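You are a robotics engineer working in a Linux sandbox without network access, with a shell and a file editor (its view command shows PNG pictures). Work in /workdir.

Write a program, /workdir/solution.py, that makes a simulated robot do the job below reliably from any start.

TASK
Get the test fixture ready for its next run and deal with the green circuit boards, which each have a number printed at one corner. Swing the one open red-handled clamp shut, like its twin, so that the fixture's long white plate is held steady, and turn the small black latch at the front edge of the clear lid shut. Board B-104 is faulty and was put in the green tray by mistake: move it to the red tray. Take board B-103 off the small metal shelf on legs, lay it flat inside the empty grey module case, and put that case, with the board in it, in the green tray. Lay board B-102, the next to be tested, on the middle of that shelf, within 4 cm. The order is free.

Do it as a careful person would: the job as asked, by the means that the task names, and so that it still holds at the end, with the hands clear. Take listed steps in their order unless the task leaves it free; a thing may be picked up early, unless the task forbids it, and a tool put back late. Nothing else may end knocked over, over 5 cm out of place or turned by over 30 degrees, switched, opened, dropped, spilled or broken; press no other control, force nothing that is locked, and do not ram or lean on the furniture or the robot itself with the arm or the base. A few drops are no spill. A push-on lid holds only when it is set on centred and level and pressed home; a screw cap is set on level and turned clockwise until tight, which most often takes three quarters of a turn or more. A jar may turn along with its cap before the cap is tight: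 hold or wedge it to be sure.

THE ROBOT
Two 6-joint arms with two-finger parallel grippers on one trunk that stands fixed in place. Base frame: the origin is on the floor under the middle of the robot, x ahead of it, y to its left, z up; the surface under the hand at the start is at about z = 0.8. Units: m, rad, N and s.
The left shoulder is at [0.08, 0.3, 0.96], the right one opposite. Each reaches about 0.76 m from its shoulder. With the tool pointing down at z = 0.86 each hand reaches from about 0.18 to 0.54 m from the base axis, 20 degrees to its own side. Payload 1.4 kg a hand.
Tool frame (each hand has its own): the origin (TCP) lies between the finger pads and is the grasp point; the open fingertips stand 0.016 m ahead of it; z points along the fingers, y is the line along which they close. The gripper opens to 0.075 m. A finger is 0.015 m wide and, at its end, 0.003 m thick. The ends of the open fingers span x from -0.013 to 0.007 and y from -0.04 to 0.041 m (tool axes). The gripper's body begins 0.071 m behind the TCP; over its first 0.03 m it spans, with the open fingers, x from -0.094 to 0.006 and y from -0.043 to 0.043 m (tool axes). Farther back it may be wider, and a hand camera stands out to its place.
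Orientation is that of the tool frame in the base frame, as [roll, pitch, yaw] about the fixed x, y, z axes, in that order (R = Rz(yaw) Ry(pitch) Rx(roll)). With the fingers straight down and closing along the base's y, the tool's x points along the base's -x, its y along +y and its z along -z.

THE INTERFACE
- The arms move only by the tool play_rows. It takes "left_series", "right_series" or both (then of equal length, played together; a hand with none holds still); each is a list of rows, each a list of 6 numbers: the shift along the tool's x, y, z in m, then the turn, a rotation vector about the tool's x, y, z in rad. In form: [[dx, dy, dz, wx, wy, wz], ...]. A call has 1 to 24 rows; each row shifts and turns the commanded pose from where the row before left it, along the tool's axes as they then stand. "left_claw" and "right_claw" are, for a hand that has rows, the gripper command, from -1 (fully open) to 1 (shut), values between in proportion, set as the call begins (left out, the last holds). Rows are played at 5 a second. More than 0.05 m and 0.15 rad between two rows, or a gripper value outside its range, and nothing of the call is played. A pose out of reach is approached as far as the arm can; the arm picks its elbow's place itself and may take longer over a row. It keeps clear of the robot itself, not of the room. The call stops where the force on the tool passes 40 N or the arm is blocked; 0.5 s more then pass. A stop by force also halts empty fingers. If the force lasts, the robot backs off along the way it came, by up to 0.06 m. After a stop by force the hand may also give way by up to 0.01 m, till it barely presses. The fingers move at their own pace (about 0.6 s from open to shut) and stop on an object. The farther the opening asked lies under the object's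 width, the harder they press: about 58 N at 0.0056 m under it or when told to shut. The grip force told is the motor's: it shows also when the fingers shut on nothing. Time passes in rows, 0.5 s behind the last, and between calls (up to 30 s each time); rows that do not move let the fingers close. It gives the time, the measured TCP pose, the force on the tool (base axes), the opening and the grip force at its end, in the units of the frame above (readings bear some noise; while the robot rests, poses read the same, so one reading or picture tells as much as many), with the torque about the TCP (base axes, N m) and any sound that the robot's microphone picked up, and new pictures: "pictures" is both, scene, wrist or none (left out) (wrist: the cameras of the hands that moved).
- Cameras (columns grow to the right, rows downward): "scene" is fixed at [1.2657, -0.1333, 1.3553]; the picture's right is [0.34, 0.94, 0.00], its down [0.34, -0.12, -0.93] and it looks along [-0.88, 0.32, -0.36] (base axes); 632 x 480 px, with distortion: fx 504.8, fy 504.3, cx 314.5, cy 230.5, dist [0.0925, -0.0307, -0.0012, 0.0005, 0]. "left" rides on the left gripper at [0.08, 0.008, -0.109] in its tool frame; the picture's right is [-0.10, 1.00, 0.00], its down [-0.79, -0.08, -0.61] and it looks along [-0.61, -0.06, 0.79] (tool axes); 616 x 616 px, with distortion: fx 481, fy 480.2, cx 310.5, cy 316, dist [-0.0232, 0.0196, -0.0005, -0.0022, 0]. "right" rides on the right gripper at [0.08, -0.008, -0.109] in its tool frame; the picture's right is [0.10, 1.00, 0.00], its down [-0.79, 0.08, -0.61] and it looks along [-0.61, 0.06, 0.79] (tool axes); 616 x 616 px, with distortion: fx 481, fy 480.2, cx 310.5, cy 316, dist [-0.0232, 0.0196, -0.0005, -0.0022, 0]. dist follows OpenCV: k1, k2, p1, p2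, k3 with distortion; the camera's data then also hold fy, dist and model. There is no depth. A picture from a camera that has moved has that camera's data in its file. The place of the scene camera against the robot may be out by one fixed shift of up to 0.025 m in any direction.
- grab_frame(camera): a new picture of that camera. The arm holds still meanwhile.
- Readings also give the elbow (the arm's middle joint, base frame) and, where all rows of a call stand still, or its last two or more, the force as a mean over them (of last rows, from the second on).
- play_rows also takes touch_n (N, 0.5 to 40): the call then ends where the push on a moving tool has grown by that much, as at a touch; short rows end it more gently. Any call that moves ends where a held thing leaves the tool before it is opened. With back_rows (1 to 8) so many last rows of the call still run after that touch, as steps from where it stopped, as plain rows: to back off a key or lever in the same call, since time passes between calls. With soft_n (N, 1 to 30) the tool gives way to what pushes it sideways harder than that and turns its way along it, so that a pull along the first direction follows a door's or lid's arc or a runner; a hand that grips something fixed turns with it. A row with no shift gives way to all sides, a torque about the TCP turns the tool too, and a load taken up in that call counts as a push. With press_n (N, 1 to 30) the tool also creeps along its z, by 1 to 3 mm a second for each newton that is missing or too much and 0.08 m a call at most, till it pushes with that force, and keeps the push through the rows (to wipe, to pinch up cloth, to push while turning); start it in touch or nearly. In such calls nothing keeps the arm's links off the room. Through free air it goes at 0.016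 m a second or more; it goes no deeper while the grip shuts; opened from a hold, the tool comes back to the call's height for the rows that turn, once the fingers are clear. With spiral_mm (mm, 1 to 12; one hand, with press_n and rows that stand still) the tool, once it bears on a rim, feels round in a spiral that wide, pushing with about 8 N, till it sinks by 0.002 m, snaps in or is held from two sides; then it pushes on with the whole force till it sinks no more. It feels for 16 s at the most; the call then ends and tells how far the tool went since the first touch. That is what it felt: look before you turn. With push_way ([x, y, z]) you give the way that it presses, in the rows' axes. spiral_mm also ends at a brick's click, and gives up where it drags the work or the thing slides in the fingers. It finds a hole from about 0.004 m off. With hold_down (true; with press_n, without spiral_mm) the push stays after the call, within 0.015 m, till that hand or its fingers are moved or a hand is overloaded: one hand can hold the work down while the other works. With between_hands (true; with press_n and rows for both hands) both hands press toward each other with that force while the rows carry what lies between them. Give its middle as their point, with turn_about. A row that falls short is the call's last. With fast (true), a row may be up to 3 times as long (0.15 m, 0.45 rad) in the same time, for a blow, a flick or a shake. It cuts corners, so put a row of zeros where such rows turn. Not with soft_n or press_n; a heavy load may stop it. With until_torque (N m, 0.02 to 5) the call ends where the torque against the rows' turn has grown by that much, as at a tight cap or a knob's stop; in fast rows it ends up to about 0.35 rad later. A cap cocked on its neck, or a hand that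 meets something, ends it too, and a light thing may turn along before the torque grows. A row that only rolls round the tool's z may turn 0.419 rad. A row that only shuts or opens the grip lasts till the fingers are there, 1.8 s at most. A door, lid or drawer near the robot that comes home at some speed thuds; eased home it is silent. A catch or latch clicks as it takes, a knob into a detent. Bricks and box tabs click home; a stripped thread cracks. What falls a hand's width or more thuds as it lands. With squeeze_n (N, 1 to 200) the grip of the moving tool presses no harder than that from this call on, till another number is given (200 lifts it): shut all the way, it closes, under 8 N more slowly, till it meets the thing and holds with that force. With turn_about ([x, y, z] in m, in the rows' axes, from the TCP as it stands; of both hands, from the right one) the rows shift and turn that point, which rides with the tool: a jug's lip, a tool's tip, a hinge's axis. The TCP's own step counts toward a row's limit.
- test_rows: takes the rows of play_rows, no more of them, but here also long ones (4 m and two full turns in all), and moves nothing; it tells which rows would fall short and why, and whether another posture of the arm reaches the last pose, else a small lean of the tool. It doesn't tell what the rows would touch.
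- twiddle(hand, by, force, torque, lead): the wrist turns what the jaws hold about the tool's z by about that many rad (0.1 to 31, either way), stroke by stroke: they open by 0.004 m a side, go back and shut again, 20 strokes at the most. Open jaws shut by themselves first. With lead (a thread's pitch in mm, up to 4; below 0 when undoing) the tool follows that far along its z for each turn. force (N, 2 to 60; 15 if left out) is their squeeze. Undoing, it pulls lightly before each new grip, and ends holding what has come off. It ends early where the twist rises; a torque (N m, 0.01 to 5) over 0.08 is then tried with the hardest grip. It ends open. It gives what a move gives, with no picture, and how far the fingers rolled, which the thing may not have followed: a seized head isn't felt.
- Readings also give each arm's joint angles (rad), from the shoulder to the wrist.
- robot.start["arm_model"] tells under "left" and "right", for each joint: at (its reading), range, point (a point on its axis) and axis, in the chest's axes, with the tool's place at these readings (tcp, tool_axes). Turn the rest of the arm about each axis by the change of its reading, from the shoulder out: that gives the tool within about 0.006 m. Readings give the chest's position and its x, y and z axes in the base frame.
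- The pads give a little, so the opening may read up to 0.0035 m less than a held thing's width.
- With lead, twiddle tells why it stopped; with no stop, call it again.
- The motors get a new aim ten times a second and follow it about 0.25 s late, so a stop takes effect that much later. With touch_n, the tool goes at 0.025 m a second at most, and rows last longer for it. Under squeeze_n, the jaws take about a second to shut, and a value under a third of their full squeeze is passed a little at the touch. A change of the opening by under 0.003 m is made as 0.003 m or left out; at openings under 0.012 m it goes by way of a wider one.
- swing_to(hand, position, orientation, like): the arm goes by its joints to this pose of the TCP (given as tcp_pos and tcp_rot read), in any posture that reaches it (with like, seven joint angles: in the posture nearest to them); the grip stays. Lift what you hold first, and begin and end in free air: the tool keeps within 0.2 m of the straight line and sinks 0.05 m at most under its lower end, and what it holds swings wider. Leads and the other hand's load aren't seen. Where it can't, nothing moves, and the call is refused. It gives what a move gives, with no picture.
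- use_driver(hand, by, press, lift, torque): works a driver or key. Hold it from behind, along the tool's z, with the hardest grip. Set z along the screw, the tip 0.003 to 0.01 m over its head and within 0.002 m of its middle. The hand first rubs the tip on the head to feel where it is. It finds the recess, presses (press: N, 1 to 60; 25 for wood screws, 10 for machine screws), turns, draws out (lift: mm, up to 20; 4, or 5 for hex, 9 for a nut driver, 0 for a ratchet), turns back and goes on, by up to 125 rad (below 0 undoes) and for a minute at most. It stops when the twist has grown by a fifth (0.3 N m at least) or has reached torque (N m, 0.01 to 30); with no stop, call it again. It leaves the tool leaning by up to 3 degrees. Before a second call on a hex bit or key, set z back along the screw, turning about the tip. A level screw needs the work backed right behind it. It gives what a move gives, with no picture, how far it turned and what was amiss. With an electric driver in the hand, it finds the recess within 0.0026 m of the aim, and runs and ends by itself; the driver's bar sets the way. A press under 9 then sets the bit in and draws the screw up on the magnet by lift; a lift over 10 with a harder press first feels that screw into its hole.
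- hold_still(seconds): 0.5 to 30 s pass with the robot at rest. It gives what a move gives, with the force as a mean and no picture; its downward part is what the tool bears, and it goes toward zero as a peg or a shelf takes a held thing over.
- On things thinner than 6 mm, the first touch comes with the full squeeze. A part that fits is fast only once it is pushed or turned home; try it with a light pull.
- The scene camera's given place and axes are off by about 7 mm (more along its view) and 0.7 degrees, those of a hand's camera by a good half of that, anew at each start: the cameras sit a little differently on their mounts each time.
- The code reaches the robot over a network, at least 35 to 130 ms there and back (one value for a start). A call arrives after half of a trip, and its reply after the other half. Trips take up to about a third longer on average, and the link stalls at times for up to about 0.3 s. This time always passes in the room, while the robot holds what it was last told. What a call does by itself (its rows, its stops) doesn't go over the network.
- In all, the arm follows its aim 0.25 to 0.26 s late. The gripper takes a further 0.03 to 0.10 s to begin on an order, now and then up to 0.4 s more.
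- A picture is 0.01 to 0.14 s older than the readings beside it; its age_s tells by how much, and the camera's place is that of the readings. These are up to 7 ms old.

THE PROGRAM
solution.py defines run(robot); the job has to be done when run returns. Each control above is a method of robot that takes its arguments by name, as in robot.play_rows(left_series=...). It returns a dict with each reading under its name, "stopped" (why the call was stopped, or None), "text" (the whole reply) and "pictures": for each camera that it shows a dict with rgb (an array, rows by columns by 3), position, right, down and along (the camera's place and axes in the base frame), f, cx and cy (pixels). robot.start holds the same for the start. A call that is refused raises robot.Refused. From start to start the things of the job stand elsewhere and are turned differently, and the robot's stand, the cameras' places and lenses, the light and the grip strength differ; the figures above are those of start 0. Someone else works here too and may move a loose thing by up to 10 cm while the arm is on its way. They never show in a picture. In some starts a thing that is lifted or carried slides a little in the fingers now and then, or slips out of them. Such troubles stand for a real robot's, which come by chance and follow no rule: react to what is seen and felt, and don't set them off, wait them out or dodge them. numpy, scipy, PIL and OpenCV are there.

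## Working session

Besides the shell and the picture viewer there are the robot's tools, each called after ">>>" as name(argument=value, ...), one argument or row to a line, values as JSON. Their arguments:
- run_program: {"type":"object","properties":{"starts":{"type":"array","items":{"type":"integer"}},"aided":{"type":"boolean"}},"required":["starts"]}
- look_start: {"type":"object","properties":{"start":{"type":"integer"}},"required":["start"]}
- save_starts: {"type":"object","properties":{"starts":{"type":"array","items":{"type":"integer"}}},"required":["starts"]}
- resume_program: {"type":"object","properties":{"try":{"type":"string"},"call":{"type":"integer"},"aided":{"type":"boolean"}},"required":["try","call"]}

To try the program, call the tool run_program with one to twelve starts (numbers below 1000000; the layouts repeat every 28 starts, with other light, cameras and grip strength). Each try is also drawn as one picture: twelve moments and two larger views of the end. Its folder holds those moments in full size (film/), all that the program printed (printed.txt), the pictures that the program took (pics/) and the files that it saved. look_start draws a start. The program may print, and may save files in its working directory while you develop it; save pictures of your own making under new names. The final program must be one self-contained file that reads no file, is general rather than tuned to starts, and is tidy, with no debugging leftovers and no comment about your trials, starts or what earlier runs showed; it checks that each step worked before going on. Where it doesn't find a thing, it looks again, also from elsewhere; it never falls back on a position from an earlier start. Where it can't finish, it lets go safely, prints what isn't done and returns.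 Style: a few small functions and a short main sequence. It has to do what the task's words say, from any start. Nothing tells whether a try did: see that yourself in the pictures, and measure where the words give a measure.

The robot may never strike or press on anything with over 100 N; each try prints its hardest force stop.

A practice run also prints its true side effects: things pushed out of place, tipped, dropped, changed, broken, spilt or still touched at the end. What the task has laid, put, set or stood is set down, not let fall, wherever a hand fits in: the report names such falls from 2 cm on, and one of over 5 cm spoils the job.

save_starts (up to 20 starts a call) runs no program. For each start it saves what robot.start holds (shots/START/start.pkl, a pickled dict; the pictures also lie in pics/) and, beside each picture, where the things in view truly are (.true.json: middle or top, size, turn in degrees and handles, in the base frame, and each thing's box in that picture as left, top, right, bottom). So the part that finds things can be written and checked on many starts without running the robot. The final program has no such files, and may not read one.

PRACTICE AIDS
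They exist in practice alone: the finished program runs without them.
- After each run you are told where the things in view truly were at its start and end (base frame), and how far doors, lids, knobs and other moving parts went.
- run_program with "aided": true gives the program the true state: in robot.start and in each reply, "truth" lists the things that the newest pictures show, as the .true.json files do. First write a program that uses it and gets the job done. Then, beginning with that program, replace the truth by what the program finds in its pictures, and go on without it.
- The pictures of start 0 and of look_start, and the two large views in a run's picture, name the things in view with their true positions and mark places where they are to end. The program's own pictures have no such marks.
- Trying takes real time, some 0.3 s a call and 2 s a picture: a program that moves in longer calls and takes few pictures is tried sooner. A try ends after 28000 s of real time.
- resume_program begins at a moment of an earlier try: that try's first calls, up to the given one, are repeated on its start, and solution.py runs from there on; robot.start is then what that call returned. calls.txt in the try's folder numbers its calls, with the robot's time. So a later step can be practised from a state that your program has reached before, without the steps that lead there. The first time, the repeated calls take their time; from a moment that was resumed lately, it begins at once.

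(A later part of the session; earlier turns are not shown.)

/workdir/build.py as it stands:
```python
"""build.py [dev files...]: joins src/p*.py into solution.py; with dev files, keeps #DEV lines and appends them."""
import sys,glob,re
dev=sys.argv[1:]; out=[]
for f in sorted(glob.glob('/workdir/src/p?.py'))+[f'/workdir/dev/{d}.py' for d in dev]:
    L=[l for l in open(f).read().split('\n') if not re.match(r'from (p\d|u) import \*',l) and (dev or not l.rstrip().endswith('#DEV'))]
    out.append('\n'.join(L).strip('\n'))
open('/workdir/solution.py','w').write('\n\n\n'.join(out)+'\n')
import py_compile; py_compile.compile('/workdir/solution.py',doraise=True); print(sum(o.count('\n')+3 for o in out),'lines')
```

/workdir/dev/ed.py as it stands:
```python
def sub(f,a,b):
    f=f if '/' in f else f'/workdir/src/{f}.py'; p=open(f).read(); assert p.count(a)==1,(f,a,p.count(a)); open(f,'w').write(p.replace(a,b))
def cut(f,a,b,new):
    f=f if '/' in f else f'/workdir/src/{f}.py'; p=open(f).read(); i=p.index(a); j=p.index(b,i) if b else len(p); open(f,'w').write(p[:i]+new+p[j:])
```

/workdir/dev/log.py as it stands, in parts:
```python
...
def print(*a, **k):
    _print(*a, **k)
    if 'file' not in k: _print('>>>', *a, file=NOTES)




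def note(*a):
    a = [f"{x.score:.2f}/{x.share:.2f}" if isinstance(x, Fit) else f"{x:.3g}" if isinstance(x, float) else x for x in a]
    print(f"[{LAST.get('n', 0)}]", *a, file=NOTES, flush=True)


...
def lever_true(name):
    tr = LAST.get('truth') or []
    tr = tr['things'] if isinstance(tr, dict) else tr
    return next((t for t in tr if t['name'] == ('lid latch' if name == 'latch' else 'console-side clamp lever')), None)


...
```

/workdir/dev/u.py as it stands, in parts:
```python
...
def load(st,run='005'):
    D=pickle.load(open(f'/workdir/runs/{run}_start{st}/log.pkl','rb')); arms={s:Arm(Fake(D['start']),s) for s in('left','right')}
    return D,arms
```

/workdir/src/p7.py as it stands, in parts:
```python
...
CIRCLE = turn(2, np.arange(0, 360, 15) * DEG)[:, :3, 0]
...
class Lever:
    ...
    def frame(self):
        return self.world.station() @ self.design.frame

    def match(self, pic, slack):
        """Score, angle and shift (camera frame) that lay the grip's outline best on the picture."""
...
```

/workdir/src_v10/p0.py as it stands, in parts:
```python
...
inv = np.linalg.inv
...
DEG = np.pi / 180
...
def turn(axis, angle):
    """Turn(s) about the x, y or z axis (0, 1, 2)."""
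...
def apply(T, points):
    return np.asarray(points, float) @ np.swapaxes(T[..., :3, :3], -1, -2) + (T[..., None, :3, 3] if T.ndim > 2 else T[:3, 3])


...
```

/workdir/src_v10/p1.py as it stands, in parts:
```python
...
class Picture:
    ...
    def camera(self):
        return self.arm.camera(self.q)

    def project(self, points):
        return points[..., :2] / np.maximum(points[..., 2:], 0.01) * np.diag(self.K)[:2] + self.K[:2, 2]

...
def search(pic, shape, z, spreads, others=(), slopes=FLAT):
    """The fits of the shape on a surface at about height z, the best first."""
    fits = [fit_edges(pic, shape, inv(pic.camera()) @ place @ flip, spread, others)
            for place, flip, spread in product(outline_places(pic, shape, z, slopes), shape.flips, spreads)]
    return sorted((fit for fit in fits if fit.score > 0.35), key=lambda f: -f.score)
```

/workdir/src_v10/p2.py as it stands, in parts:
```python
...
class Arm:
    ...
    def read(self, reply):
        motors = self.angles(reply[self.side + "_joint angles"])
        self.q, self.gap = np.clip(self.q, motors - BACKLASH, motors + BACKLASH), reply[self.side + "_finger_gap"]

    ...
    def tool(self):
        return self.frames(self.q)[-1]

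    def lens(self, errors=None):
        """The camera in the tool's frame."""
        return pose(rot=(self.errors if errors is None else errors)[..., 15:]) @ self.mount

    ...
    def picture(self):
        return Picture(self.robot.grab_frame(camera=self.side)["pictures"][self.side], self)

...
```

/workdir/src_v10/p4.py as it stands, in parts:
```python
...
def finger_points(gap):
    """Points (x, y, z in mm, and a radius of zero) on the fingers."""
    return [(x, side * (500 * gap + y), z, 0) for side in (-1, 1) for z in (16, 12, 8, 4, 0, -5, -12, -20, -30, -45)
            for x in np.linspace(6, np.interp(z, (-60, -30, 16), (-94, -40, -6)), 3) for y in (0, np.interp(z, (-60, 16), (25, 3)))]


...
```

```bash
cd /workdir && grep -vE "^(left_|right_|time)|shelf view|settle" runs/061_start300/notes.txt | cut -c1-170 | head -110
```

```text
[1] push option left 2.93 [-18.   84.   90.   11.5] [27.9 26.3 21.5 19.4] [18.4 23.6  9.1] [4.2 2.6 0.1 0.1]
[1] push option right 32.5 [-24.   84.  -15.   11.5] [-106.3  -75.1  -36.4  -32. ] [-99. -99. -99.] [31.5 27.  25.3 25.3]
[9] lever clamp 0.666 58 [ 1.8 -4.3 -4.3] #2 TRUE 58.0 err [19.9 -6.4 -4.4]
[10] push option left 6.1 [-18.   84.   90.   11.5] [9.2 7.1 3.9 3.8] [17.6 22.7 11. ] [4.2 2.6 2.2 4.4]
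[13] lever clamp 0.591 58 [ 1.1 -0.   0.8] #3 TRUE 58.0 err [21.  -6.4 -3.6]
[13] push option left 6.21 [-12.   84.   90.   11.5] [11.5  8.3  3.9  3.7] [22.3 35.3  4.6] [4.7 3.4 3.4 5.7]
[19] stroke [ 3.1 -1.6  0.8] 0
[20] stroke [ 7.   0.8 -1. ] 0
[21] stroke [11.3 -5.6 -0.2] 0
[22] stroke [-3.6  3.  -0.7] 0
[23] stroke [-11.2   2.9   1.7] 0
[24] stroke [-9.1 -3.3  2.4] 0
[25] stroke [0.5 2.9 0.7] 0
[26] stroke [3.9 0.5 1. ] 0
[27] lean [ 6.2  0.6 -0.9] 0 [-0.3  2.6  7.3] 0
[28] lean [6.2 0.3 0.2] 0 [-0.2 -1.6 -4.5] 0
[29] lean [-0.5  1.3 -2.4] 0 [-0.8  4.1  6.8] 0
[30] lean [-5.2  0.2  0.6] 0 [ 0.4 -2.5 -5.4] 0
[31] lean [ 0.9 -0.4 -1.4] 0.449 [-1.3  1.9  5.9] 0
[32] lean [-1.6  0.1  0.3] 0.449 [ 1.2 -1.6 -3.6] 0
[33] lean [-0.  -0.4 -1.2] 0.815 [-1.3  3.2  7. ] 0
[34] lean [-3.7 -0.  -0.2] 0.825 [1.  0.5 0.5] 0
[35] lean [ 2.3 -0.3 -0.9] 1.08 [1.5 0.1 2.5] 0
[40] REACH 0.38
[41] lever clamp 0.618 16 [-0.4 -0.2  0.8] #4 TRUE 11.9 err [20.6 -6.7 -2.8]
[41] push option left 16.4 [ -6. 102.  60.   0.] [4.  3.8 3.6 3.5] [25.3 24.2 17.3] [ 3.2  7.8 11.6 13.9]
[41] push option right 32.6 [-24.   84.  -15.   11.5] [-55.7 -44.4 -34.4 -30.7] [-99. -99. -99.] [27.3 26.8 26.3 26.3]
[42] push option left 16.4 [ -6. 102.  60.   0.] [4.  3.8 3.6 3.5] [25.3 24.2 17.3] [ 3.2  7.8 11.6 13.9]
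[44] lever clamp 0.573 12 [ 4.8  1.3 -2.2] #5 TRUE 11.9 err [25.4 -5.4 -5. ]
[44] push option left 18.2 [ -6. 102.  60.   0.] [3.8 3.6 3.4 3.3] [25.3 22.6 17.9] [ 8.9 12.9 15.8 18. ]
[50] stroke [-4.5  1.3 -0.7] 0
[51] stroke [ 0.4 -0.1  0.3] 0
[52] stroke [ 0.2  3.2 -2.3] 0
[53] lean [ 0.3 -1.1 -0.6] 1.12 [2.5 2.8 7.7] 0
[54] lean [ 0.3  1.8 -1. ] 1.12 [0.6 1.7 2.7] 0
[55] lean [-0.9 -1.5 -0.9] 2.58 [-1.5  0.  -1.1] 0
[56] lean [-0.4 -3.9 -0.7] 6.43 [0.2 1.9 2.7] 0
[57] lean [ 0.3 -3.3  0.6] 9.74 [0.9 2.2 4. ] 0
[58] lean [-0.8 -3.3 -0.6] 13.1 [-0.6  1.  -1.1] 0
[59] lean [-1.  -3.  -0.1] 16.1 [-0.8  2.6  3. ] 0
[60] lean [ 0.4 -2.9  0. ] 18.9 [1.1 2.9 3.1] 0
[61] lean [ 0.8 -2.7 -0.3] 21.6 [0.6 3.  4.2] 0
[66] REACH 0.26
[67] lever clamp 0.584 2 [ 1.5 -1.2  1.8] #6 TRUE 1.8 err [26.9 -6.6 -3.2]
[67] push option left 21.1 [-24.   96.  105.    5.7] [3.5 3.4 3.4 3.2] [18.6 13.5 12.3] [15.8 18.1 18.5 20.4]
[67] push option right 32.6 [-24.   84.  -15.   11.5] [-46.1 -41.2 -40.  -36.3] [-99. -99. -99.] [34.9 34.8 34.8 34.8]
[67] push option left 21.1 [-24.   96.  105.    5.7] [3.5 3.4 3.4 3.2] [18.6 13.5 12.3] [15.8 18.1 18.5 20.4]
[69] lever clamp 0.675 0 [-0.2  3.8 -1. ] #7 TRUE 1.8 err [26.7 -2.8 -4.1]
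[69] push option left 20.9 [-24.  96. 105.   0.] [3.5 3.4 3.4 3.3] [17.4 11.1 11.1] [15.1 17.1 17.1 19. ]
[76] stroke [-13.5   0.5  -1.8] 0
[77] stroke [ 4.6  1.  -0.8] 0
[78] lean [ 3.  -0.6  0.2] 0.562 [-1.2  1.   2.6] 0
[79] lean [-1.2  2.7 -1.6] 0.562 [ -3.7  -4.  -13.1] 0
[80] lean [-0.9 -0.3 -0.9] 0.853 [-1.4 -1.  -3.2] 0
[81] lean [-1.4  0.4 -0.9] 0.853 [-0.   2.5  6.5] 0
[82] lean [-2.7  0.7 -1.4] 0.853 [-1.5  0.3 -1.4] 0
[83] lean [-1.1  1.4 -1.3] 0.853 [0.9 0.9 4. ] 0
[84] lean [-1.4  1.4 -1.4] 0.853 [1.2 0.6 1.3] 0
[85] lean [-0.2  1.2 -2. ] 0.853 [1.9 1.6 6.6] 0
[86] lean [ 2.9  0.8 -0.6] 0.853 [ 0.9 -1.5 -2.8] 0
[88] REACH 0.38
[89] lever clamp 0.687 0 [-1.3  2.   1. ] #8 TRUE 1.8 err [25.4 -0.8 -3.1]
[89] push option left 22.5 [-24.  96. 105.   0.] [3.4 3.3 3.3 3.2] [18.3 12.6 12.6] [18.8 20.8 20.8 22.7]
[89] push option right 32.6 [-24.  84. -15.   0.] [-45.4 -41.3 -41.3 -37.5] [-99. -99. -99.] [35.6 35.6 35.6 35.6]
[89] push option left 22.5 [-24.  96. 105.   0.] [3.4 3.3 3.3 3.2] [18.3 12.6 12.6] [18.8 20.8 20.8 22.7]
[91] lever clamp 0.7 -2 [-0.4  1.2 -0.1] #9 TRUE 1.8 err [25.   0.4 -3.2]
[91] push option left 22.3 [-24.  96. 105.   0.] [3.5 3.3 3.3 3.2] [18.1 12.  12. ] [18.  20.  20.  21.9]
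[94] stroke [ 0.6  0.5 -0.6] 0
[95] stroke [ 0.2  0.5 -0.6] 0
[96] lean [-1.6 -0.4 -1. ] 0.433 [-1.   0.  -2.4] 0
[97] lean [-1.6  1.  -0.3] 0.433 [ 2.1  4.5 12. ] 0
[98] lean [ 2.   0.1 -2.1] 0.433 [-0.7  1.2  3.9] 0
[99] lean [ 0.   1.  -0.5] 0.433 [0.4 1.7 5.6] 0
[100] lean [-2.3  0.7 -1.5] 0.433 [-1.   1.2  0.6] 0
[101] lean [-1.3 -0.4 -1.1] 0.869 [-1.4 -0.2 -0.5] 0
[102] lean [-0.6  0.1 -1.1] 0.869 [0.4 1.1 4.2] 0
[103] lean [-0.1  0.3 -1. ] 0.869 [0.5 1.5 3.7] 0
[104] lean [-0.1  0.3 -1. ] 0.869 [0.3 0.8 3.4] 0
[106] REACH 0.26
[107] lever clamp 0.687 -2 [ 0.3  0.2 -0.8] #10 TRUE 1.8 err [25.3  0.5 -4.1]
[107] push option left 21 [-12. 102.  60.   0.] [3.6 3.5 3.5 3.3] [28.6 23.3 23.3] [17.5 19.4 19.4 21.4]
[107] push option right 32.6 [-24.  84. -15.   0.] [-45.6 -41.5 -41.5 -37.8] [-99. -99. -99.] [35.6 35.6 35.6 35.6]
[107] push option left 21 [-12. 102.  60.   0.] [3.6 3.5 3.5 3.3] [28.6 23.3 23.3] [17.5 19.4 19.4 21.4]
[109] lever clamp 0.59 0 [ 1.1 -3.2  0.9] #11 TRUE 1.8 err [26.4 -2.7 -3.2]
[109] push option left 21.7 [-12. 102.  60.   0.] [3.5 3.4 3.4 3.2] [27.8 23.8 23.8] [19.4 21.4 21.4 23.4]
[115] stroke [ 0.8 -0.7 -0.8] 0
[116] stroke [ 1.5  0.8 -1.3] 0
[117] lean [9.3 0.8 0.4] 0 [ 0.7 -0.4 -4.6] 0
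[118] lean [ 3.2  1.  -1.8] 0 [-1.8  0.8  0.8] 0
[119] lean [5.8 0.1 0.5] 0 [-0.6 -1.6 -6.1] 0
[120] lean [ 0.9  1.2 -1.7] 0 [-0.9  0.4 -1. ] 0
[121] lean [-6.2  1.4 -1.6] 0 [-2.2 -1.9 -8.1] 0
[122] lean [ 6.6  0.  -2.2] 0 [ 2.3  2.8 10.9] 0
[123] lean [16.   0.4  1.7] 0 [-2.5 -3.  -9.5] 0
[124] lean [ 3.6 -0.5 -1.4] 0.524 [-0.5  2.2  7. ] 0
[125] lean [ 6.9 -0.4  0.3] 0.934 [ 0.9  0.6 -0.9] 0
[127] REACH 0.38
[128] lever clamp 0.558 0 [ 1.1 -0.9  0.1] #12 TRUE 1.8 err [27.5 -3.6 -3.1]
[128] push option left 23.9 [-24.  96. 105.   0.] [3.3 3.2 3.2 3. ] [18.6 14.5 14.5] [21.6 23.6 23.6 25.5]
[128] push option right 32.6 [-24.  84. -15.   0.] [-45.8 -41.7 -41.7 -38. ] [-99. -99. -99.] [35.5 35.5 35.5 35.5]
[128] push option left 23.9 [-24.  96. 105.   0.] [3.3 3.2 3.2 3. ] [18.6 14.5 14.5] [21.6 23.6 23.6 25.5]
[130] lever clamp 0.677 0 [-2.5  1.9  0.1] #13 TRUE 1.8 err [25.  -1.7 -3. ]
[130] push option left 22.9 [-24.  96. 105.   0.] [3.4 3.3 3.3 3.2] [18.3 12.6 12.6] [18.7 20.6 20.6 22.6]
[136] stroke [ 2.1  0.2 -1. ] 0
[137] stroke [ 0.8  0.4 -0.3] 0
[138] lean [-0.   0.7 -1.8] 0 [-1.8  1.9 -1.2] 0
[139] lean [ 0.5 -0.9 -0.5] 0.929 [0.4 1.7 2.8] 0
[140] lean [ 2.8  0.  -1.1] 0.929 [-1.8 -0.5 -1.9] 0
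[141] lean [ 2.7 -0.2 -0.7] 1.15 [-0.7  1.3  3.6] 0
[142] lean [ 2.9 -0.2 -0.3] 1.31 [0.3 0.7 2.4] 0
```

```bash
cd /workdir && cat > dev/res5.py <<'E'
_press = press_home
SHOTS = []
def press_home(arm, lever, stance, clicks):
    def shot(tag):
        pic = arm.picture()
        im = pic.rgb.astype(np.uint8)[..., ::-1].copy()
        spheres = np.divide(lever.design.spheres, 1000)
        rim = pic.project(apply(inv(pic.camera()) @ lever.frame @ turn(2, lever_true('clamp')['now'] * DEG if lever_true('clamp') else 0), spheres[:, :3]) + CIRCLE[:, None] * spheres[:, 3:]).reshape(-1, 2)
        cv2.polylines(im, [cv2.convexHull(rim.astype(np.int32))], True, (0, 255, 0), 1)
        for p in pic.project(apply(inv(arm.lens()), [np.divide(p[:3], 1000) for p in finger_points(arm.gap) if p[2] == 16])): cv2.circle(im, tuple(p.astype(int).tolist()), 2, (255, 255, 0), -1)
        cv2.putText(im, f"{len(SHOTS)} {tag}", (5, 20), 0, .6, (0, 255, 255), 2); SHOTS.append(im); cv2.imwrite(f'shot{len(SHOTS):02d}.png', im)
        pushed, lever.pushed = lever.pushed, True
        score, angle, offset = lever.match(pic, 0.01)
        tips = apply(inv(lever.frame) @ arm.tool(), [np.divide(p[:3], 1000) for p in finger_points(arm.gap) if p[2] == 16 and p[1] < 0]) * 1000
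        note('SHOT', tag, 'score', score, angle / DEG, 'offset(base)', pic.camera()[:3, :3] @ offset * 1000, 'tip', tips.mean(0), 'bend', arm.q[2] - arm.bend, 'true', lever_true('clamp') and lever_true('clamp')['now'])
    shot('before')
    firm = _press(arm, lever, stance, clicks)
    shot('after')
    if len(SHOTS) >= 8: raise SystemExit
    return firm
E
python3 build.py log res res5; ./py -c "
import pickle,numpy as np
np.set_printoptions(precision=3,suppress=True,linewidth=200)
for r in ('041_start300','055_start367'):
  D=pickle.load(open(f'/workdir/runs/{r}/log.pkl','rb'))
  for s in ('left','right'):
    l=[k for k in D['log'] if k['side']==s and 'errors' in k]
    print(r,s,l[-1]['errors'], (l[-1]['mount']-l[0]['mount'])[:3,3])
  print(D['start']['chest position'])
"
```

```text
1537 lines
041_start300 left [-0.004  0.025 -0.02  -0.068  0.02  -0.018 -0.013  0.001  0.001  0.001 -0.02  -0.     0.002  0.    -0.002  0.001 -0.005 -0.001] [-0.002 -0.    -0.   ]
041_start300 right [-0.004  0.014  0.001  0.037 -0.012 -0.035  0.014 -0.001 -0.002 -0.003 -0.01  -0.     0.001 -0.001 -0.004 -0.004 -0.003 -0.001] [ 0.003 -0.004 -0.008]
[-0.0, -0.0001, 0.96]
055_start367 left [ 0.002 -0.006  0.002  0.039 -0.024  0.029 -0.     0.002 -0.002 -0.001  0.003  0.    -0.     0.003 -0.     0.005 -0.001 -0.001] [-0.003 -0.002  0.005]
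055_start367 right [ 0.011  0.004  0.005  0.029  0.016  0.034 -0.003 -0.001 -0.001  0.001 -0.008  0.     0.001 -0.001 -0.002 -0.001 -0.013  0.001] [-0.001  0.007  0.003]
[-0.0001, 0.0002, 0.9599]
```

>>> resume_program(
  try="041_start300",
  call=137,
  aided=true,
)

```text
start 300: the program ran to its end; ended at 433 s after 114 calls; force stops 0; side effects: none; picture: runs/062_start300/film.png
truly, at the start (base frame, m): console-side clamp lever middle [0.78, 0.091, 0.932], turned to 58.0 degrees (shut 0.0, open 58.0); lid latch middle [0.677, -0.366, 0.936], turned to 90.0 degrees (shut 0.0, open 90.0); circuit board middle [0.4, -0.33, 0.813], turned 90.0 degrees; red tray top [0.34, 0.106, 0.803], turned -112.0 degrees; circuit board middle [0.566, -0.064, 0.97], turned 128.0 degrees; grey module case middle [0.425, -0.153, 0.807], turned -62.0 degrees; green tray top [0.4, -0.33, 0.803], turned 90.0 degrees; circuit board middle [0.277, -0.139, 0.809], turned -101.0 degrees; pick-off shelf top [0.59, -0.074, 0.961], turned 90.0 degrees; pass tray middle [0.4, -0.33, 0.811], turned 90.0 degrees; emergency stop button middle [0.51, 0.335, 0.886], slid to 0.0 (shut 0.0, open 0.008); flash button middle [0.502, 0.248, 0.835], slid to -0.0 (shut 0.0, open 0.004); programming plug middle [0.5, 0.195, 0.847], turned 90.0 degrees; reset button middle [0.505, 0.425, 0.867], slid to -0.0 (shut 0.0, open 0.004); start button middle [0.505, 0.465, 0.867], slid to -0.0 (shut 0.0, open 0.004); reject tray middle [0.34, 0.106, 0.811], turned -112.0 degrees
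truly, at the end (base frame, m): console-side clamp lever middle [0.78, 0.045, 0.955], turned to 1.8 degrees (shut 0.0, open 58.0); lid latch middle [0.677, -0.366, 0.936], turned to 90.0 degrees (shut 0.0, open 90.0); circuit board middle [0.338, 0.11, 0.813], turned 157.0 degrees; red tray top [0.34, 0.106, 0.803], turned -112.0 degrees; circuit board middle [0.399, -0.331, 0.815], turned 0.0 degrees; grey module case middle [0.407, -0.33, 0.811], turned -90.0 degrees; green tray top [0.4, -0.33, 0.803], turned 90.0 degrees; circuit board middle [0.277, -0.139, 0.809], turned -101.0 degrees; pick-off shelf top [0.59, -0.074, 0.961], turned 90.0 degrees; console-side clamp arm middle [0.78, 0.023, 0.915], turned to 0.2 degrees (shut 0.0, open 90.0); programming lead middle [0.622, 0.123, 0.813]; module cover middle [0.57, 0.085, 0.818], turned 93.0 degrees; electronics module middle [0.562, 0.085, 0.81], turned 93.0 degrees; programming plug middle [0.5, 0.195, 0.847], turned 90.0 degrees; pass tray middle [0.4, -0.33, 0.811], turned 90.0 degrees; flash button middle [0.502, 0.248, 0.835], slid to -0.0 (shut 0.0, open 0.004)
truly, parts that move: console-side clamp lever turns from 0 (shut) to 58 (open) degrees: 58 at the start, 1.3 to 58 on the way, 1.8 at the end; lid latch turns from 0 (shut) to 90 (open) degrees: 90 at the start, 90 to 90 on the way, 90 at the end; emergency stop button slides from 0 (shut) to 8 (open) mm: 0 at the start, 0 to 0 on the way, 0 at the end; flash button slides from 0 (shut) to 4 (open) mm: -0 at the start, -0 to -0 on the way, -0 at the end; reset button slides from 0 (shut) to 4 (open) mm: -0 at the start, -0 to -0 on the way, -0 at the end; start button slides from 0 (shut) to 4 (open) mm: -0 at the start, -0 to -0 on the way, -0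 at the end; console-side clamp arm turns from 0 (shut) to 90 (open) degrees: 88 at the start, 0.1 to 88 on the way, 0.2 at the end; air regulator knob turns from 0 (shut) to 270 (open) degrees: 225 at the start, 225 to 225 on the way, 225 at the end
```

```bash
cd /workdir && grep -E "SHOT|lever|REACH|option left" runs/062_start300/notes.txt | cut -c1-170; python3 -c "
import cv2,numpy as np,glob
ims=[cv2.resize(cv2.imread(f)[:460],(411,307),interpolation=cv2.INTER_AREA) for f in sorted(glob.glob('runs/062_start300/shot*.png'))]
while len(ims)%3: ims.append(0*ims[0])
cv2.imwrite('v/a.png',np.vstack([np.hstack(ims[i:i+3]) for i in range(0,len(ims),3)]))"
```

```text
[1] push option left 2.93 [-18.   84.   90.   11.5] [27.9 26.3 21.5 19.4] [18.4 23.6  9.1] [4.2 2.6 0.1 0.1]
[9] lever clamp 0.689 58 [ 1.6 -5.3 -4.9] #2 TRUE 58.0 err [20.5 -3.6 -5. ]
[10] push option left 5.83 [-18.   84.   90.   11.5] [10.4  8.   3.9  3.8] [16.4 21.6 11.3] [4.2 2.5 1.7 3.9]
[13] lever clamp 0.601 58 [1.6 1.2 1.5] #3 TRUE 58.0 err [22.1 -2.4 -3.5]
[13] push option left 6 [-12.   84.   90.   11.5] [12.5  9.   3.9  3.7] [22.5 34.5  4.8] [4.7 3.3 3.  5.4]
[27] SHOT before score 0.463 14 offset(base) [14.  -0.1  0.5] tip [65.7 12.  -8.3] bend 0.312 true 16.3
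[37] SHOT after score 0.554 10 offset(base) [15.1 -2.6  1.8] tip [65.9 -5.3 -4.4] bend 0.25 true 11.4
[39] REACH 0.38
[40] lever clamp 0.636 12 [ 1.9  0.8 -0.4] #6 TRUE 11.4 err [24.  -1.6 -3.9]
[40] push option left 17.2 [ -6. 102.  60.   0.] [3.9 3.7 3.5 3.4] [26.3 22.9 17.8] [ 6.  10.1 13.  15.3]
[41] push option left 17.2 [ -6. 102.  60.   0.] [3.9 3.7 3.5 3.4] [26.3 22.9 17.8] [ 6.  10.1 13.  15.3]
[43] lever clamp 0.606 12 [ 2.3 -1.2 -1.8] #7 TRUE 11.4 err [26.3 -2.7 -5.7]
[43] push option left 18.1 [ -6. 102.  60.   0.] [3.8 3.6 3.4 3.3] [25.4 23.2 18.4] [ 8.5 12.6 15.5 17.8]
[51] SHOT before score 0.239 16 offset(base) [ 5.2 -4.5  2.9] tip [70.  17.2 -7.8] bend 0.381 true 9.9
[61] SHOT after score 0.392 -4 offset(base) [5.6 1.6 3.1] tip [77.  -0.5 -1.4] bend 0.388 true 1.3
[66] REACH 0.26
[67] lever clamp 0.565 2 [ 1.1 -2.3  2.8] #10 TRUE 1.8 err [27.4 -5.  -2.9]
[67] push option left 20.9 [-24.   96.  105.    5.7] [3.5 3.3 3.3 3.2] [18.7 14.4 13.2] [15.5 17.9 18.3 20.3]
[67] push option left 20.9 [-24.   96.  105.    5.7] [3.5 3.3 3.3 3.2] [18.7 14.4 13.2] [15.5 17.9 18.3 20.3]
[69] lever clamp 0.679 2 [-1.2  2.5 -2.2] #11 TRUE 1.8 err [26.2 -2.5 -5.1]
[69] push option left 20.3 [-24.   96.  105.    5.7] [3.6 3.4 3.4 3.3] [18.7 13.3 12. ] [13.6 15.9 16.3 18.4]
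[78] SHOT before score 0.445 -4 offset(base) [ 19.7 -11.    0.7] tip [76.3  7.3 -8.3] bend 0.259 true 1.8
[88] SHOT after score 0.511 -2 offset(base) [13.7  0.   2.4] tip [76.3 -6.8 -2.7] bend 0.299 true 1.8
[92] REACH 0.38
[93] lever clamp 0.687 2 [-0.3  2.3  0.9] #14 TRUE 1.8 err [25.9 -0.2 -4.2]
[93] push option left 22.2 [-24.   96.  105.    5.7] [3.4 3.3 3.2 3.1] [18.7 15.  13.8] [18.2 20.5 20.9 22.9]
[93] push option left 22.2 [-24.   96.  105.    5.7] [3.4 3.3 3.2 3.1] [18.7 15.  13.8] [18.2 20.5 20.9 22.9]
[95] lever clamp 0.697 0 [ 0.7  0.2 -0.7] #15 TRUE 1.8 err [26.6  0.  -4.9]
[95] push option left 22.6 [-24.  96. 105.   0.] [3.4 3.2 3.2 3.1] [18.4 14.1 14.1] [19.4 21.5 21.5 23.5]
[103] SHOT before score 0.377 -4 offset(base) [ 12.2 -12.2  -1. ] tip [73.8  8.1 -3.6] bend 0.397 true 1.8
[113] SHOT after score 0.496 -4 offset(base) [ 7.3 -1.2  1.7] tip [70.9 -5.8 -0.1] bend 0.383 true 1.7
```

View /workdir/v/a.png

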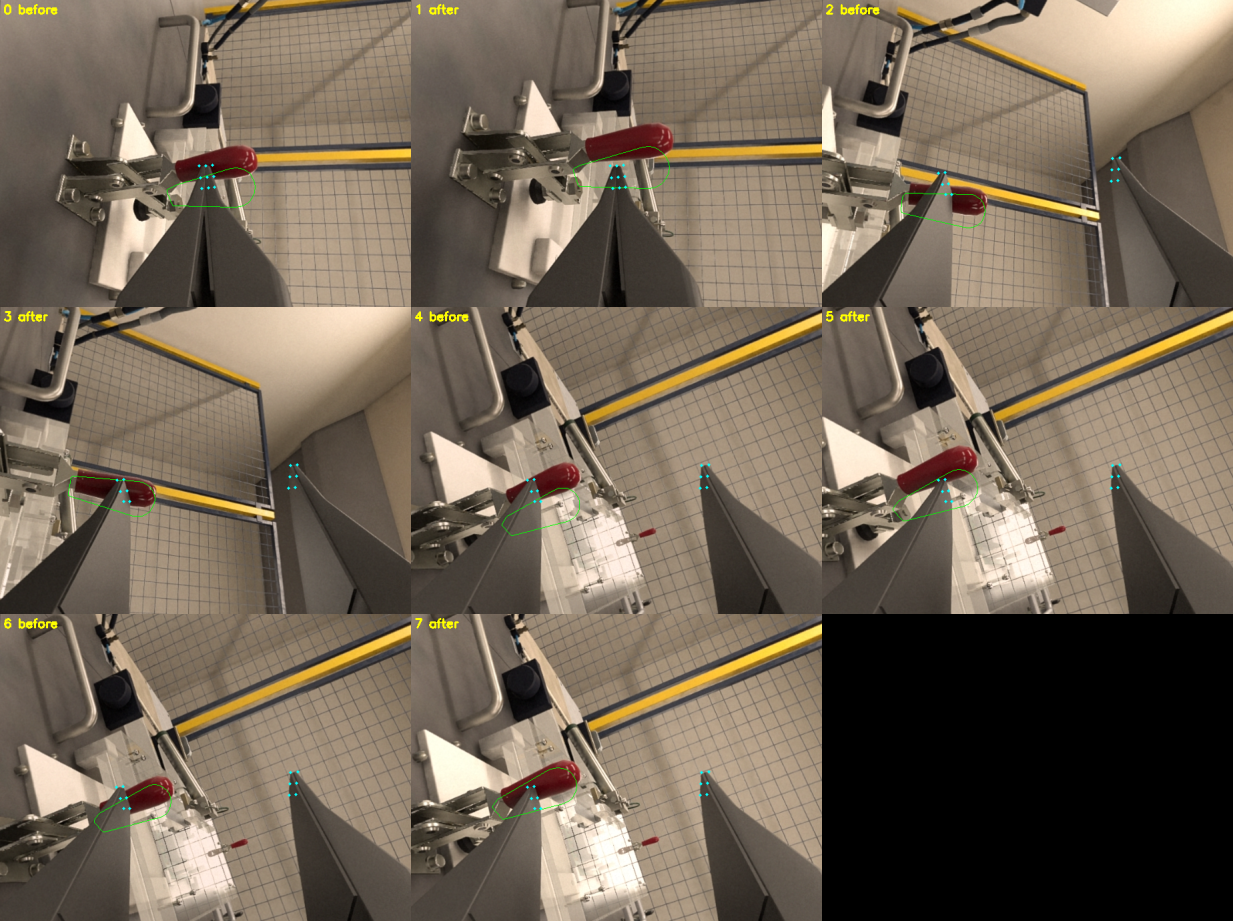

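```bash
cd /workdir && ls runs/062_start300/film runs/061_start300/film; grep -c . runs/062_start300/calls.txt; awk '$1>137+20 && $1<137+114 && $4=="grab_frame"' runs/062_start300/calls.txt; sed -n '140,330p' runs/061_start300/calls.txt | awk '{printf "%s:%s ", $1-137,$2}' | cut -c1-2200; cat > dev/t118.py <<'E'
import glob,re
import numpy as np
rows=[]
for f in sorted(glob.glob('/workdir/runs/0[2345]*/notes.txt')):
    m=re.findall(r'lever clamp \S+ 58 .*?TRUE 58.0 err \[(.*?)\]',open(f).read())
    if len(m)>=2: rows.append((f.split('/')[3],np.array(m[1].split(),float)))
x=np.array([r[1][0] for r in rows]); print(len(x),np.sort(x).round(0))
E
./py dev/t118.py
```

```text
runs/061_start300/film:
00_0s.png
01_24s.png
02_48s.png
03_94s.png
04_123s.png
05_159s.png
06_203s.png
07_260s.png
08_324s.png
09_382s.png
10_475s.png
11_579s.png

runs/062_start300/film:
00_230s.png
01_244s.png
02_258s.png
03_272s.png
04_287s.png
05_304s.png
06_338s.png
07_358s.png
08_378s.png
09_402s.png
10_424s.png
11_433s.png
251
164 281.1 s grab_frame
174 295.4 s grab_frame
177 303.6 s grab_frame
180 311.1 s grab_frame
188 325.6 s grab_frame
198 337.8 s grab_frame
204 348.9 s grab_frame
206 354.8 s grab_frame
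215 373.0 s grab_frame
225 386.5 s grab_frame
230 397.7 s grab_frame
232 402.3 s grab_frame
240 416.4 s grab_frame
250 428.0 s grab_frame
3:238.7 4:241.9 5:241.9 6:244.4 7:244.4 8:248.1 9:248.1 10:250.2 11:255.6 12:257.1 13:257.2 14:259.8 15:264.0 16:265.3 17:266.5 18:267.7 19:269.4 20:271.0 21:272.5 22:274.3 23:275.6 24:277.0 25:278.6 26:279.9 27:281.1 28:282.6 29:284.0 30:285.7 31:286.9 32:288.5 33:289.7 34:291.2 35:292.4 36:294.1 37:295.5 38:297.1 39:300.4 40:303.6 41:303.6 42:308.0 43:311.1 44:311.2 45:314.3 46:319.1 47:320.4 48:321.8 49:323.1 50:324.5 51:325.9 52:327.2 53:328.4 54:329.5 55:330.7 56:331.9 57:333.0 58:334.2 59:335.3 60:336.5 61:337.6 62:339.4 63:340.9 64:342.1 65:343.3 66:347.0 67:347.1 68:352.5 69:352.5 70:355.7 71:359.2 72:362.9 73:364.4 74:366.4 75:367.7 76:369.7 77:371.2 78:372.4 79:373.8 80:374.9 81:376.2 82:377.3 83:378.5 84:379.6 85:380.8 86:382.1 87:383.9 88:389.1 89:389.1 90:393.1 91:393.2 92:396.2 93:401.2 94:402.5 95:403.7 96:404.8 97:406.0 98:407.1 99:408.5 100:409.7 101:410.8 102:412.0 103:413.1 104:414.3 105:416.1 106:419.8 107:419.9 108:425.5 109:425.6 110:428.8 111:432.4 112:435.9 113:437.5 114:438.6 115:440.0 116:441.4 117:442.7 118:444.1 119:445.6 120:447.0 121:448.2 122:449.5 123:451.3 124:452.9 125:454.4 126:456.2 127:461.3 128:461.4 129:466.7 130:466.8 131:469.9 132:474.7 133:476.0 134:477.2 135:478.4 136:479.7 137:480.9 138:482.0 139:483.2 140:484.4 141:485.5 142:486.7 143:487.8 144:489.0 145:490.1 146:491.3 147:493.1 148:496.8 149:496.9 150:502.6 151:502.6 152:505.9 153:509.4 154:513.0 155:514.6 156:516.1 157:517.5 158:519.0 159:520.4 160:522.8 161:524.3 162:525.9 163:527.4 164:528.6 165:529.7 166:531.1 167:532.3 168:534.0 169:536.0 170:537.5 171:540.9 172:544.0 173:544.1 174:549.4 175:549.4 176:552.7 177:557.7 178:558.8 179:560.0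 180:561.4 181:562.5 182:563.7 183:564.8 184:566.0 185:567.1 186:568.3 187:569.5 188:570.6 189:572.0 190:573.1 191:574.9 192:578.8 193:578.9 
47 [-16. -16. -13. -13. -10. -10. -10.  -9.  -9.  -8.  -8.  -7.  -6.  -6.
  -6.  -5.  -5.  -4.  -4.  -4.  -2.  -2.  -2.  -2.  -2.  -0.   0.   0.
   1.   2.   2.   2.   3.   3.   5.   5.   6.   8.   8.   8.  20.  21.
  21.  21.  21.  22.  22.]
```

```bash
cd /workdir && python3 -c "
import cv2,numpy as np
fs=['runs/062_start300/film/08_378s.png','runs/062_start300/film/05_304s.png']
ims=[cv2.imread(f) for f in fs]
cv2.imwrite('v/a.png',np.hstack(ims))"; cat > dev/t119.py <<'E'
import pickle,numpy as np
np.set_printoptions(precision=3,suppress=True,linewidth=200)
D=pickle.load(open('/workdir/runs/062_start300/log.pkl','rb'))
for t in D['trace']:
    if 70<=t['n']<=88: print(t['n'],'to',t['path'][-1],'got',t['q'],'motors',t['motors'], [x for x in t['text'] if 'allow' not in x])
print({k:v for k,v in D['start']['arm_model']['left'].items()})
E
./py dev/t119.py
```

```text
70 to [-0.214  1.058  1.317 -0.838  0.52   1.78 ] got [-0.215  1.059  1.314 -0.834  0.521  1.78 ] motors [-0.213  1.059  1.314 -0.834  0.52   1.78 ] []
71 to [-0.246  1.321  0.738 -0.519  0.489  1.784] got [-0.249  1.326  0.73  -0.51   0.493  1.785] motors [-0.251  1.326  0.73  -0.51   0.492  1.785] []
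72 to [-0.252  1.428  0.513 -0.401  0.483  1.785] got [-0.255  1.461  0.483 -0.37   0.483  1.785] motors [-0.257  1.461  0.483 -0.37   0.482  1.785] []
73 to [-0.252  1.428  0.513 -0.401  0.483  1.785] got [-0.255  1.435  0.527 -0.414  0.479  1.785] motors [-0.253  1.435  0.527 -0.414  0.478  1.785] []
74 to [-0.252  1.428  0.513 -0.401  0.483  1.785] got [-0.253  1.422  0.511 -0.405  0.487  1.785] motors [-0.251  1.422  0.511 -0.405  0.489  1.785] []
75 to [-0.252  1.428  0.513 -0.401  0.483  1.785] got [-0.252  1.436  0.524 -0.407  0.487  1.785] motors [-0.25   1.436  0.524 -0.407  0.487  1.785] []
76 to [-0.265  1.428  0.513 -0.4    0.469  1.787] got [-0.27   1.428  0.525 -0.403  0.467  1.785] motors [-0.272  1.428  0.525 -0.403  0.466  1.785] []
77 to [-0.27   1.43   0.513 -0.406  0.465  1.786] got [-0.27   1.433  0.499 -0.401  0.467  1.785] motors [-0.272  1.433  0.499 -0.401  0.468  1.785] []
79 to [-0.277  1.43   0.513 -0.405  0.458  1.786] got [-0.279  1.426  0.513 -0.414  0.462  1.785] motors [-0.281  1.426  0.513 -0.414  0.461  1.785] []
80 to [-0.283  1.43   0.513 -0.405  0.451  1.787] got [-0.284  1.445  0.487 -0.4    0.451  1.791] motors [-0.286  1.445  0.487 -0.4    0.45   1.791] []
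81 to [-0.289  1.43   0.513 -0.404  0.446  1.788] got [-0.291  1.417  0.543 -0.41   0.439  1.784] motors [-0.293  1.417  0.543 -0.41   0.438  1.784] []
82 to [-0.294  1.43   0.513 -0.404  0.441  1.789] got [-0.295  1.45   0.492 -0.387  0.436  1.792] motors [-0.297  1.45   0.492 -0.387  0.435  1.792] []
83 to [-0.294  1.43   0.513 -0.404  0.441  1.789] got [-0.295  1.429  0.532 -0.422  0.44   1.789] motors [-0.297  1.429  0.532 -0.422  0.442  1.789] []
84 to [-0.294  1.43   0.513 -0.404  0.441  1.789] got [-0.295  1.435  0.513 -0.41   0.442  1.789] motors [-0.297  1.435  0.513 -0.41   0.444  1.789] []
85 to [-0.294  1.43   0.513 -0.404  0.441  1.789] got [-0.295  1.428  0.527 -0.415  0.442  1.789] motors [-0.295  1.428  0.527 -0.415  0.444  1.789] []
86 to [-0.294  1.43   0.513 -0.404  0.441  1.789] got [-0.295  1.438  0.482 -0.384  0.442  1.789] motors [-0.295  1.438  0.482 -0.384  0.444  1.789] []
87 to [-0.294  1.43   0.513 -0.404  0.441  1.789] got [-0.295  1.41   0.539 -0.41   0.442  1.789] motors [-0.295  1.41   0.539 -0.41   0.442  1.789] []
{'at': [0.00541, 0.4688, 0.0, 1.60832, 1.06099, 1.57813, -0.00576], 'range': [[-2.58309, 3.01942], [-1.53589, 2.05949], [0.0, 0.0], [0.03491, 3.05433], [-1.53589, 1.53589], [0.03491, 3.10669], [-2.05949, 2.05949]], 'point': [[0.06, 0.3, -0.0409], [0.08, 0.2999, 0.0], [0.08, 0.2999, 0.0], [0.1993, 0.2992, 0.2355], [0.4426, 0.2979, 0.1692], [0.4824, 0.2977, 0.0953], [0.443, 0.2982, 0.0599]], 'axis': [[0.0, 0.0, -1.0], [0.0054, 1.0, 0.0], [0.0, 0.0, 0.0], [0.0054, 1.0, 0.0], [0.0054, 1.0, 0.0], [1.0, -0.0054, 0.0033], [-0.0034, -0.0073, 1.0]], 'slides': [False, False, False, False, False, False, False], 'tcp': [0.3994, 0.2996, -0.0713], 'tool_axes': [[-0.9999, 0.0111, -0.0033], [0.0111, 0.9999, 0.0074], [0.0034, 0.0073, -1.0]]}
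```

View /workdir/v/a.png

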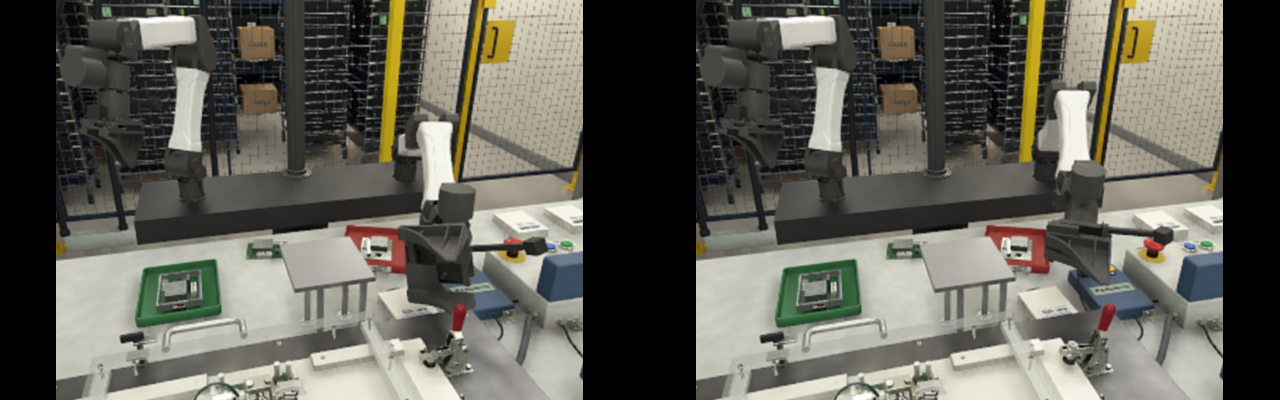

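```bash
cd /workdir && cat > dev/e8.py <<'E'
from ed import sub
sub('p7','''    """Lean on the lever at its stop; returns whether that stop is felt."""
    lean = 0
    for gap in -0.004, -0.008, -0.011, *[-0.014] * 6:
''','''    """Lean on the lever at its stop, farther while it resists only lightly; returns whether that stop is felt."""
    lean = lag = gap = 0
    for step in 0.004, 0.004, 0.003, 0.003, *[0] * 8:
        gap = max(gap - (step or 0.002 * (0.002 < lag < 0.008)), -0.024)
''')
sub('p7','''        lean += max((arm.tool() - T)[:3, 3] @ lever.frame[:3, 1], 0)
''','''        lag = max((arm.tool() - T)[:3, 3] @ lever.frame[:3, 1], 0)
        lean += lag
''')
E
python3 dev/e8.py; python3 build.py log res; cat > dev/lv.py <<'E'
import sys,re
out=[]
for l in open(f'/workdir/runs/{sys.argv[1]}/notes.txt'):
    m=re.search(r'lean \[\s*(\S+)\s+(\S+)\s+(\S+?)\s*\] (\S+) .* (\d)$',l)
    if m: out.append(m[2]+'!'*int(m[5])); continue
    m=re.search(r'push option (\w+) (\S+) (\[.*?\])',l)
    if m: opt=f"{m[1]} {m[3]}"
    if re.search(r'\] stroke',l) and (not out or not out[-1].startswith('S:')): out.append('S:'+opt)
    m=re.search(r'lever (\w+) \S+ (\S+) .*TRUE (\S+)',l)
    if m and out and not out[-1].startswith('=>'): out.append(f'=> {m[1]} seen {m[2]} true {m[3]}\n')
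    if l.startswith('>>>'): out.append(l[:90])
print(' '.join(out))
E
```

```text
1517 lines
```

>>> resume_program(
  try="041_start300",
  call=137,
  aided=true,
)

```text
start 300: the program ran to its end; ended at 348 s after 63 calls; force stops 0; side effects: none; picture: runs/063_start300/film.png
truly, at the start (base frame, m): console-side clamp lever middle [0.78, 0.091, 0.932], turned to 58.0 degrees (shut 0.0, open 58.0); lid latch middle [0.677, -0.366, 0.936], turned to 90.0 degrees (shut 0.0, open 90.0); circuit board middle [0.4, -0.33, 0.813], turned 90.0 degrees; red tray top [0.34, 0.106, 0.803], turned -112.0 degrees; circuit board middle [0.566, -0.064, 0.97], turned 128.0 degrees; grey module case middle [0.425, -0.153, 0.807], turned -62.0 degrees; green tray top [0.4, -0.33, 0.803], turned 90.0 degrees; circuit board middle [0.277, -0.139, 0.809], turned -101.0 degrees; pick-off shelf top [0.59, -0.074, 0.961], turned 90.0 degrees; pass tray middle [0.4, -0.33, 0.811], turned 90.0 degrees; emergency stop button middle [0.51, 0.335, 0.886], slid to 0.0 (shut 0.0, open 0.008); flash button middle [0.502, 0.248, 0.835], slid to -0.0 (shut 0.0, open 0.004); programming plug middle [0.5, 0.195, 0.847], turned 90.0 degrees; reset button middle [0.505, 0.425, 0.867], slid to -0.0 (shut 0.0, open 0.004); start button middle [0.505, 0.465, 0.867], slid to -0.0 (shut 0.0, open 0.004); reject tray middle [0.34, 0.106, 0.811], turned -112.0 degrees
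truly, at the end (base frame, m): console-side clamp lever middle [0.78, 0.043, 0.955], turned to -0.0 degrees (shut 0.0, open 58.0); lid latch middle [0.677, -0.366, 0.936], turned to 90.0 degrees (shut 0.0, open 90.0); circuit board middle [0.338, 0.11, 0.813], turned 157.0 degrees; red tray top [0.34, 0.106, 0.803], turned -112.0 degrees; circuit board middle [0.399, -0.331, 0.815], turned 0.0 degrees; grey module case middle [0.407, -0.33, 0.811], turned -90.0 degrees; green tray top [0.4, -0.33, 0.803], turned 90.0 degrees; circuit board middle [0.277, -0.139, 0.809], turned -101.0 degrees; pick-off shelf top [0.59, -0.074, 0.961], turned 90.0 degrees; console-side clamp arm middle [0.78, 0.023, 0.915], turned to 0.0 degrees (shut 0.0, open 90.0); programming lead middle [0.622, 0.123, 0.813]; module cover middle [0.57, 0.085, 0.818], turned 93.0 degrees; electronics module middle [0.562, 0.085, 0.81], turned 93.0 degrees; flash button middle [0.502, 0.248, 0.835], slid to -0.0 (shut 0.0, open 0.004); pass tray middle [0.4, -0.33, 0.811], turned 90.0 degrees; emergency stop button middle [0.51, 0.335, 0.886], slid to 0.0 (shut 0.0, open 0.008)
truly, parts that move: console-side clamp lever turns from 0 (shut) to 58 (open) degrees: 58 at the start, -0 to 58 on the way, -0 at the end; lid latch turns from 0 (shut) to 90 (open) degrees: 90 at the start, 90 to 90 on the way, 90 at the end; emergency stop button slides from 0 (shut) to 8 (open) mm: 0 at the start, 0 to 0 on the way, 0 at the end; flash button slides from 0 (shut) to 4 (open) mm: -0 at the start, -0 to -0 on the way, -0 at the end; reset button slides from 0 (shut) to 4 (open) mm: -0 at the start, -0 to -0 on the way, -0 at the end; start button slides from 0 (shut) to 4 (open) mm: -0 at the start, -0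 to -0 on the way, -0 at the end; console-side clamp arm turns from 0 (shut) to 90 (open) degrees: 88 at the start, 0 to 88 on the way, 0 at the end; air regulator knob turns from 0 (shut) to 270 (open) degrees: 225 at the start, 225 to 225 on the way, 225 at the end
True
```

```bash
cd /workdir && python3 dev/lv.py 063_start300; cat dev/probe.py | head -40
```

```text
S:left [-18.   84.   90.   11.5] 1.9 0.4 0.3 -1.4 0.5 0.9 0.8 0.7 1.7 1.1 0.3 1.4 => clamp seen 8 true 8.9
 S:left [-24.  96. 105.   0.] 0.1 0.6 -0.9 -2.9 -3.9 -5. -5.5 -6.! -8.4! => clamp seen -2 true -0.0
 >>> True

import pickle
def note(*a): pass
def run(robot):
    rng=np.random.default_rng(0); out=[]
    arms=[Arm(robot,s) for s in ('left','right')]
    ob=Obstacles([(np.eye(4),np.divide(ROOM,1000))])
    for arm in arms:
        other=[a for a in arms if a is not arm][0]
        other.go(home(other)); arm.go(polar(arm,20,.25,1.0,10))
        n=0
        while n<500:
            p=np.array([rng.uniform(.14,.36),np.sign(arm.base[1])*rng.uniform(-.15,.6),rng.choice([.82,.82,.87,.95,1.02])])
            T=at(p,aim(bearing(arm,p)+rng.uniform(-110,110)*DEG,rng.uniform(-20,60)*DEG))
            room=ob.room(arm,T[None],0.072)[0]
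            if not (-0.012<room<0.04) or arm.solve(T)[1]<.003: continue
            above=shift(z=.1)@T
            if ob.room(arm,above[None],0.072)[0]<0.0: continue
            P=np.concatenate([[arm.tool()],arm.between(arm.tool(),above,0.06),arm.between(above,T,0.03)])
            if len(P)>25: continue
            try: r=robot.test_rows(**{arm.side+'_series':six(inv(P[:-1])@P[1:]).tolist()})
            except robot.Refused as e: print(e); continue
            out.append((arm.side,P,r['text'])); n+=1
    pickle.dump((out,dict(robot.start)),open('probe.pkl','wb'))
```

>>> resume_program(
  try="041_start300",
  call=137,
  aided=true,
)

```text
start 300: the program ran to its end; ended at 613 s after 214 calls; force stops 0; side effects: none; picture: runs/064_start300/film.png
truly, at the start (base frame, m): console-side clamp lever middle [0.78, 0.091, 0.932], turned to 58.0 degrees (shut 0.0, open 58.0); lid latch middle [0.677, -0.366, 0.936], turned to 90.0 degrees (shut 0.0, open 90.0); circuit board middle [0.4, -0.33, 0.813], turned 90.0 degrees; red tray top [0.34, 0.106, 0.803], turned -112.0 degrees; circuit board middle [0.566, -0.064, 0.97], turned 128.0 degrees; grey module case middle [0.425, -0.153, 0.807], turned -62.0 degrees; green tray top [0.4, -0.33, 0.803], turned 90.0 degrees; circuit board middle [0.277, -0.139, 0.809], turned -101.0 degrees; pick-off shelf top [0.59, -0.074, 0.961], turned 90.0 degrees; pass tray middle [0.4, -0.33, 0.811], turned 90.0 degrees; emergency stop button middle [0.51, 0.335, 0.886], slid to 0.0 (shut 0.0, open 0.008); flash button middle [0.502, 0.248, 0.835], slid to -0.0 (shut 0.0, open 0.004); programming plug middle [0.5, 0.195, 0.847], turned 90.0 degrees; reset button middle [0.505, 0.425, 0.867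], slid to -0.0 (shut 0.0, open 0.004); start button middle [0.505, 0.465, 0.867], slid to -0.0 (shut 0.0, open 0.004); reject tray middle [0.34, 0.106, 0.811], turned -112.0 degrees
truly, at the end (base frame, m): console-side clamp lever middle [0.78, 0.043, 0.955], turned to -0.0 degrees (shut 0.0, open 58.0); lid latch middle [0.677, -0.366, 0.936], turned to 90.0 degrees (shut 0.0, open 90.0); circuit board middle [0.338, 0.11, 0.813], turned 157.0 degrees; red tray top [0.34, 0.106, 0.803], turned -112.0 degrees; circuit board middle [0.399, -0.331, 0.815], turned 0.0 degrees; grey module case middle [0.407, -0.33, 0.811], turned -90.0 degrees; green tray top [0.4, -0.33, 0.803], turned 90.0 degrees; circuit board middle [0.277, -0.139, 0.809], turned -101.0 degrees; pick-off shelf top [0.59, -0.074, 0.961], turned 90.0 degrees; console-side clamp arm middle [0.78, 0.023, 0.915], turned to 0.0 degrees (shut 0.0, open 90.0); programming lead middle [0.622, 0.123, 0.813]; module cover middle [0.57, 0.085, 0.818], turned 93.0 degrees; electronics module middle [0.562, 0.085, 0.81], turned 93.0 degrees; flash button middle [0.502, 0.248, 0.835], slid to -0.0 (shut 0.0, open 0.004); pass tray middle [0.4, -0.33, 0.811], turned 90.0 degrees; emergency stop button middle [0.51, 0.335, 0.886], slid to 0.0 (shut 0.0, open 0.008)
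truly, parts that move: console-side clamp lever turns from 0 (shut) to 58 (open) degrees: 58 at the start, -0 to 58 on the way, -0 at the end; lid latch turns from 0 (shut) to 90 (open) degrees: 90 at the start, 90 to 90 on the way, 90 at the end; emergency stop button slides from 0 (shut) to 8 (open) mm: 0 at the start, 0 to 0 on the way, 0 at the end; flash button slides from 0 (shut) to 4 (open) mm: -0 at the start, -0 to -0 on the way, -0 at the end; reset button slides from 0 (shut) to 4 (open) mm: -0 at the start, -0 to -0 on the way, -0 at the end; start button slides from 0 (shut) to 4 (open) mm: -0 at the start, -0 to -0 on the way, -0 at the end; console-side clamp arm turns from 0 (shut) to 90 (open) degrees: 88 at the start, 0 to 88 on the way, 0 at the end; air regulator knob turns from 0 (shut) to 270 (open) degrees: 225 at the start, 225 to 225 on the way, 225 at the end
True
```

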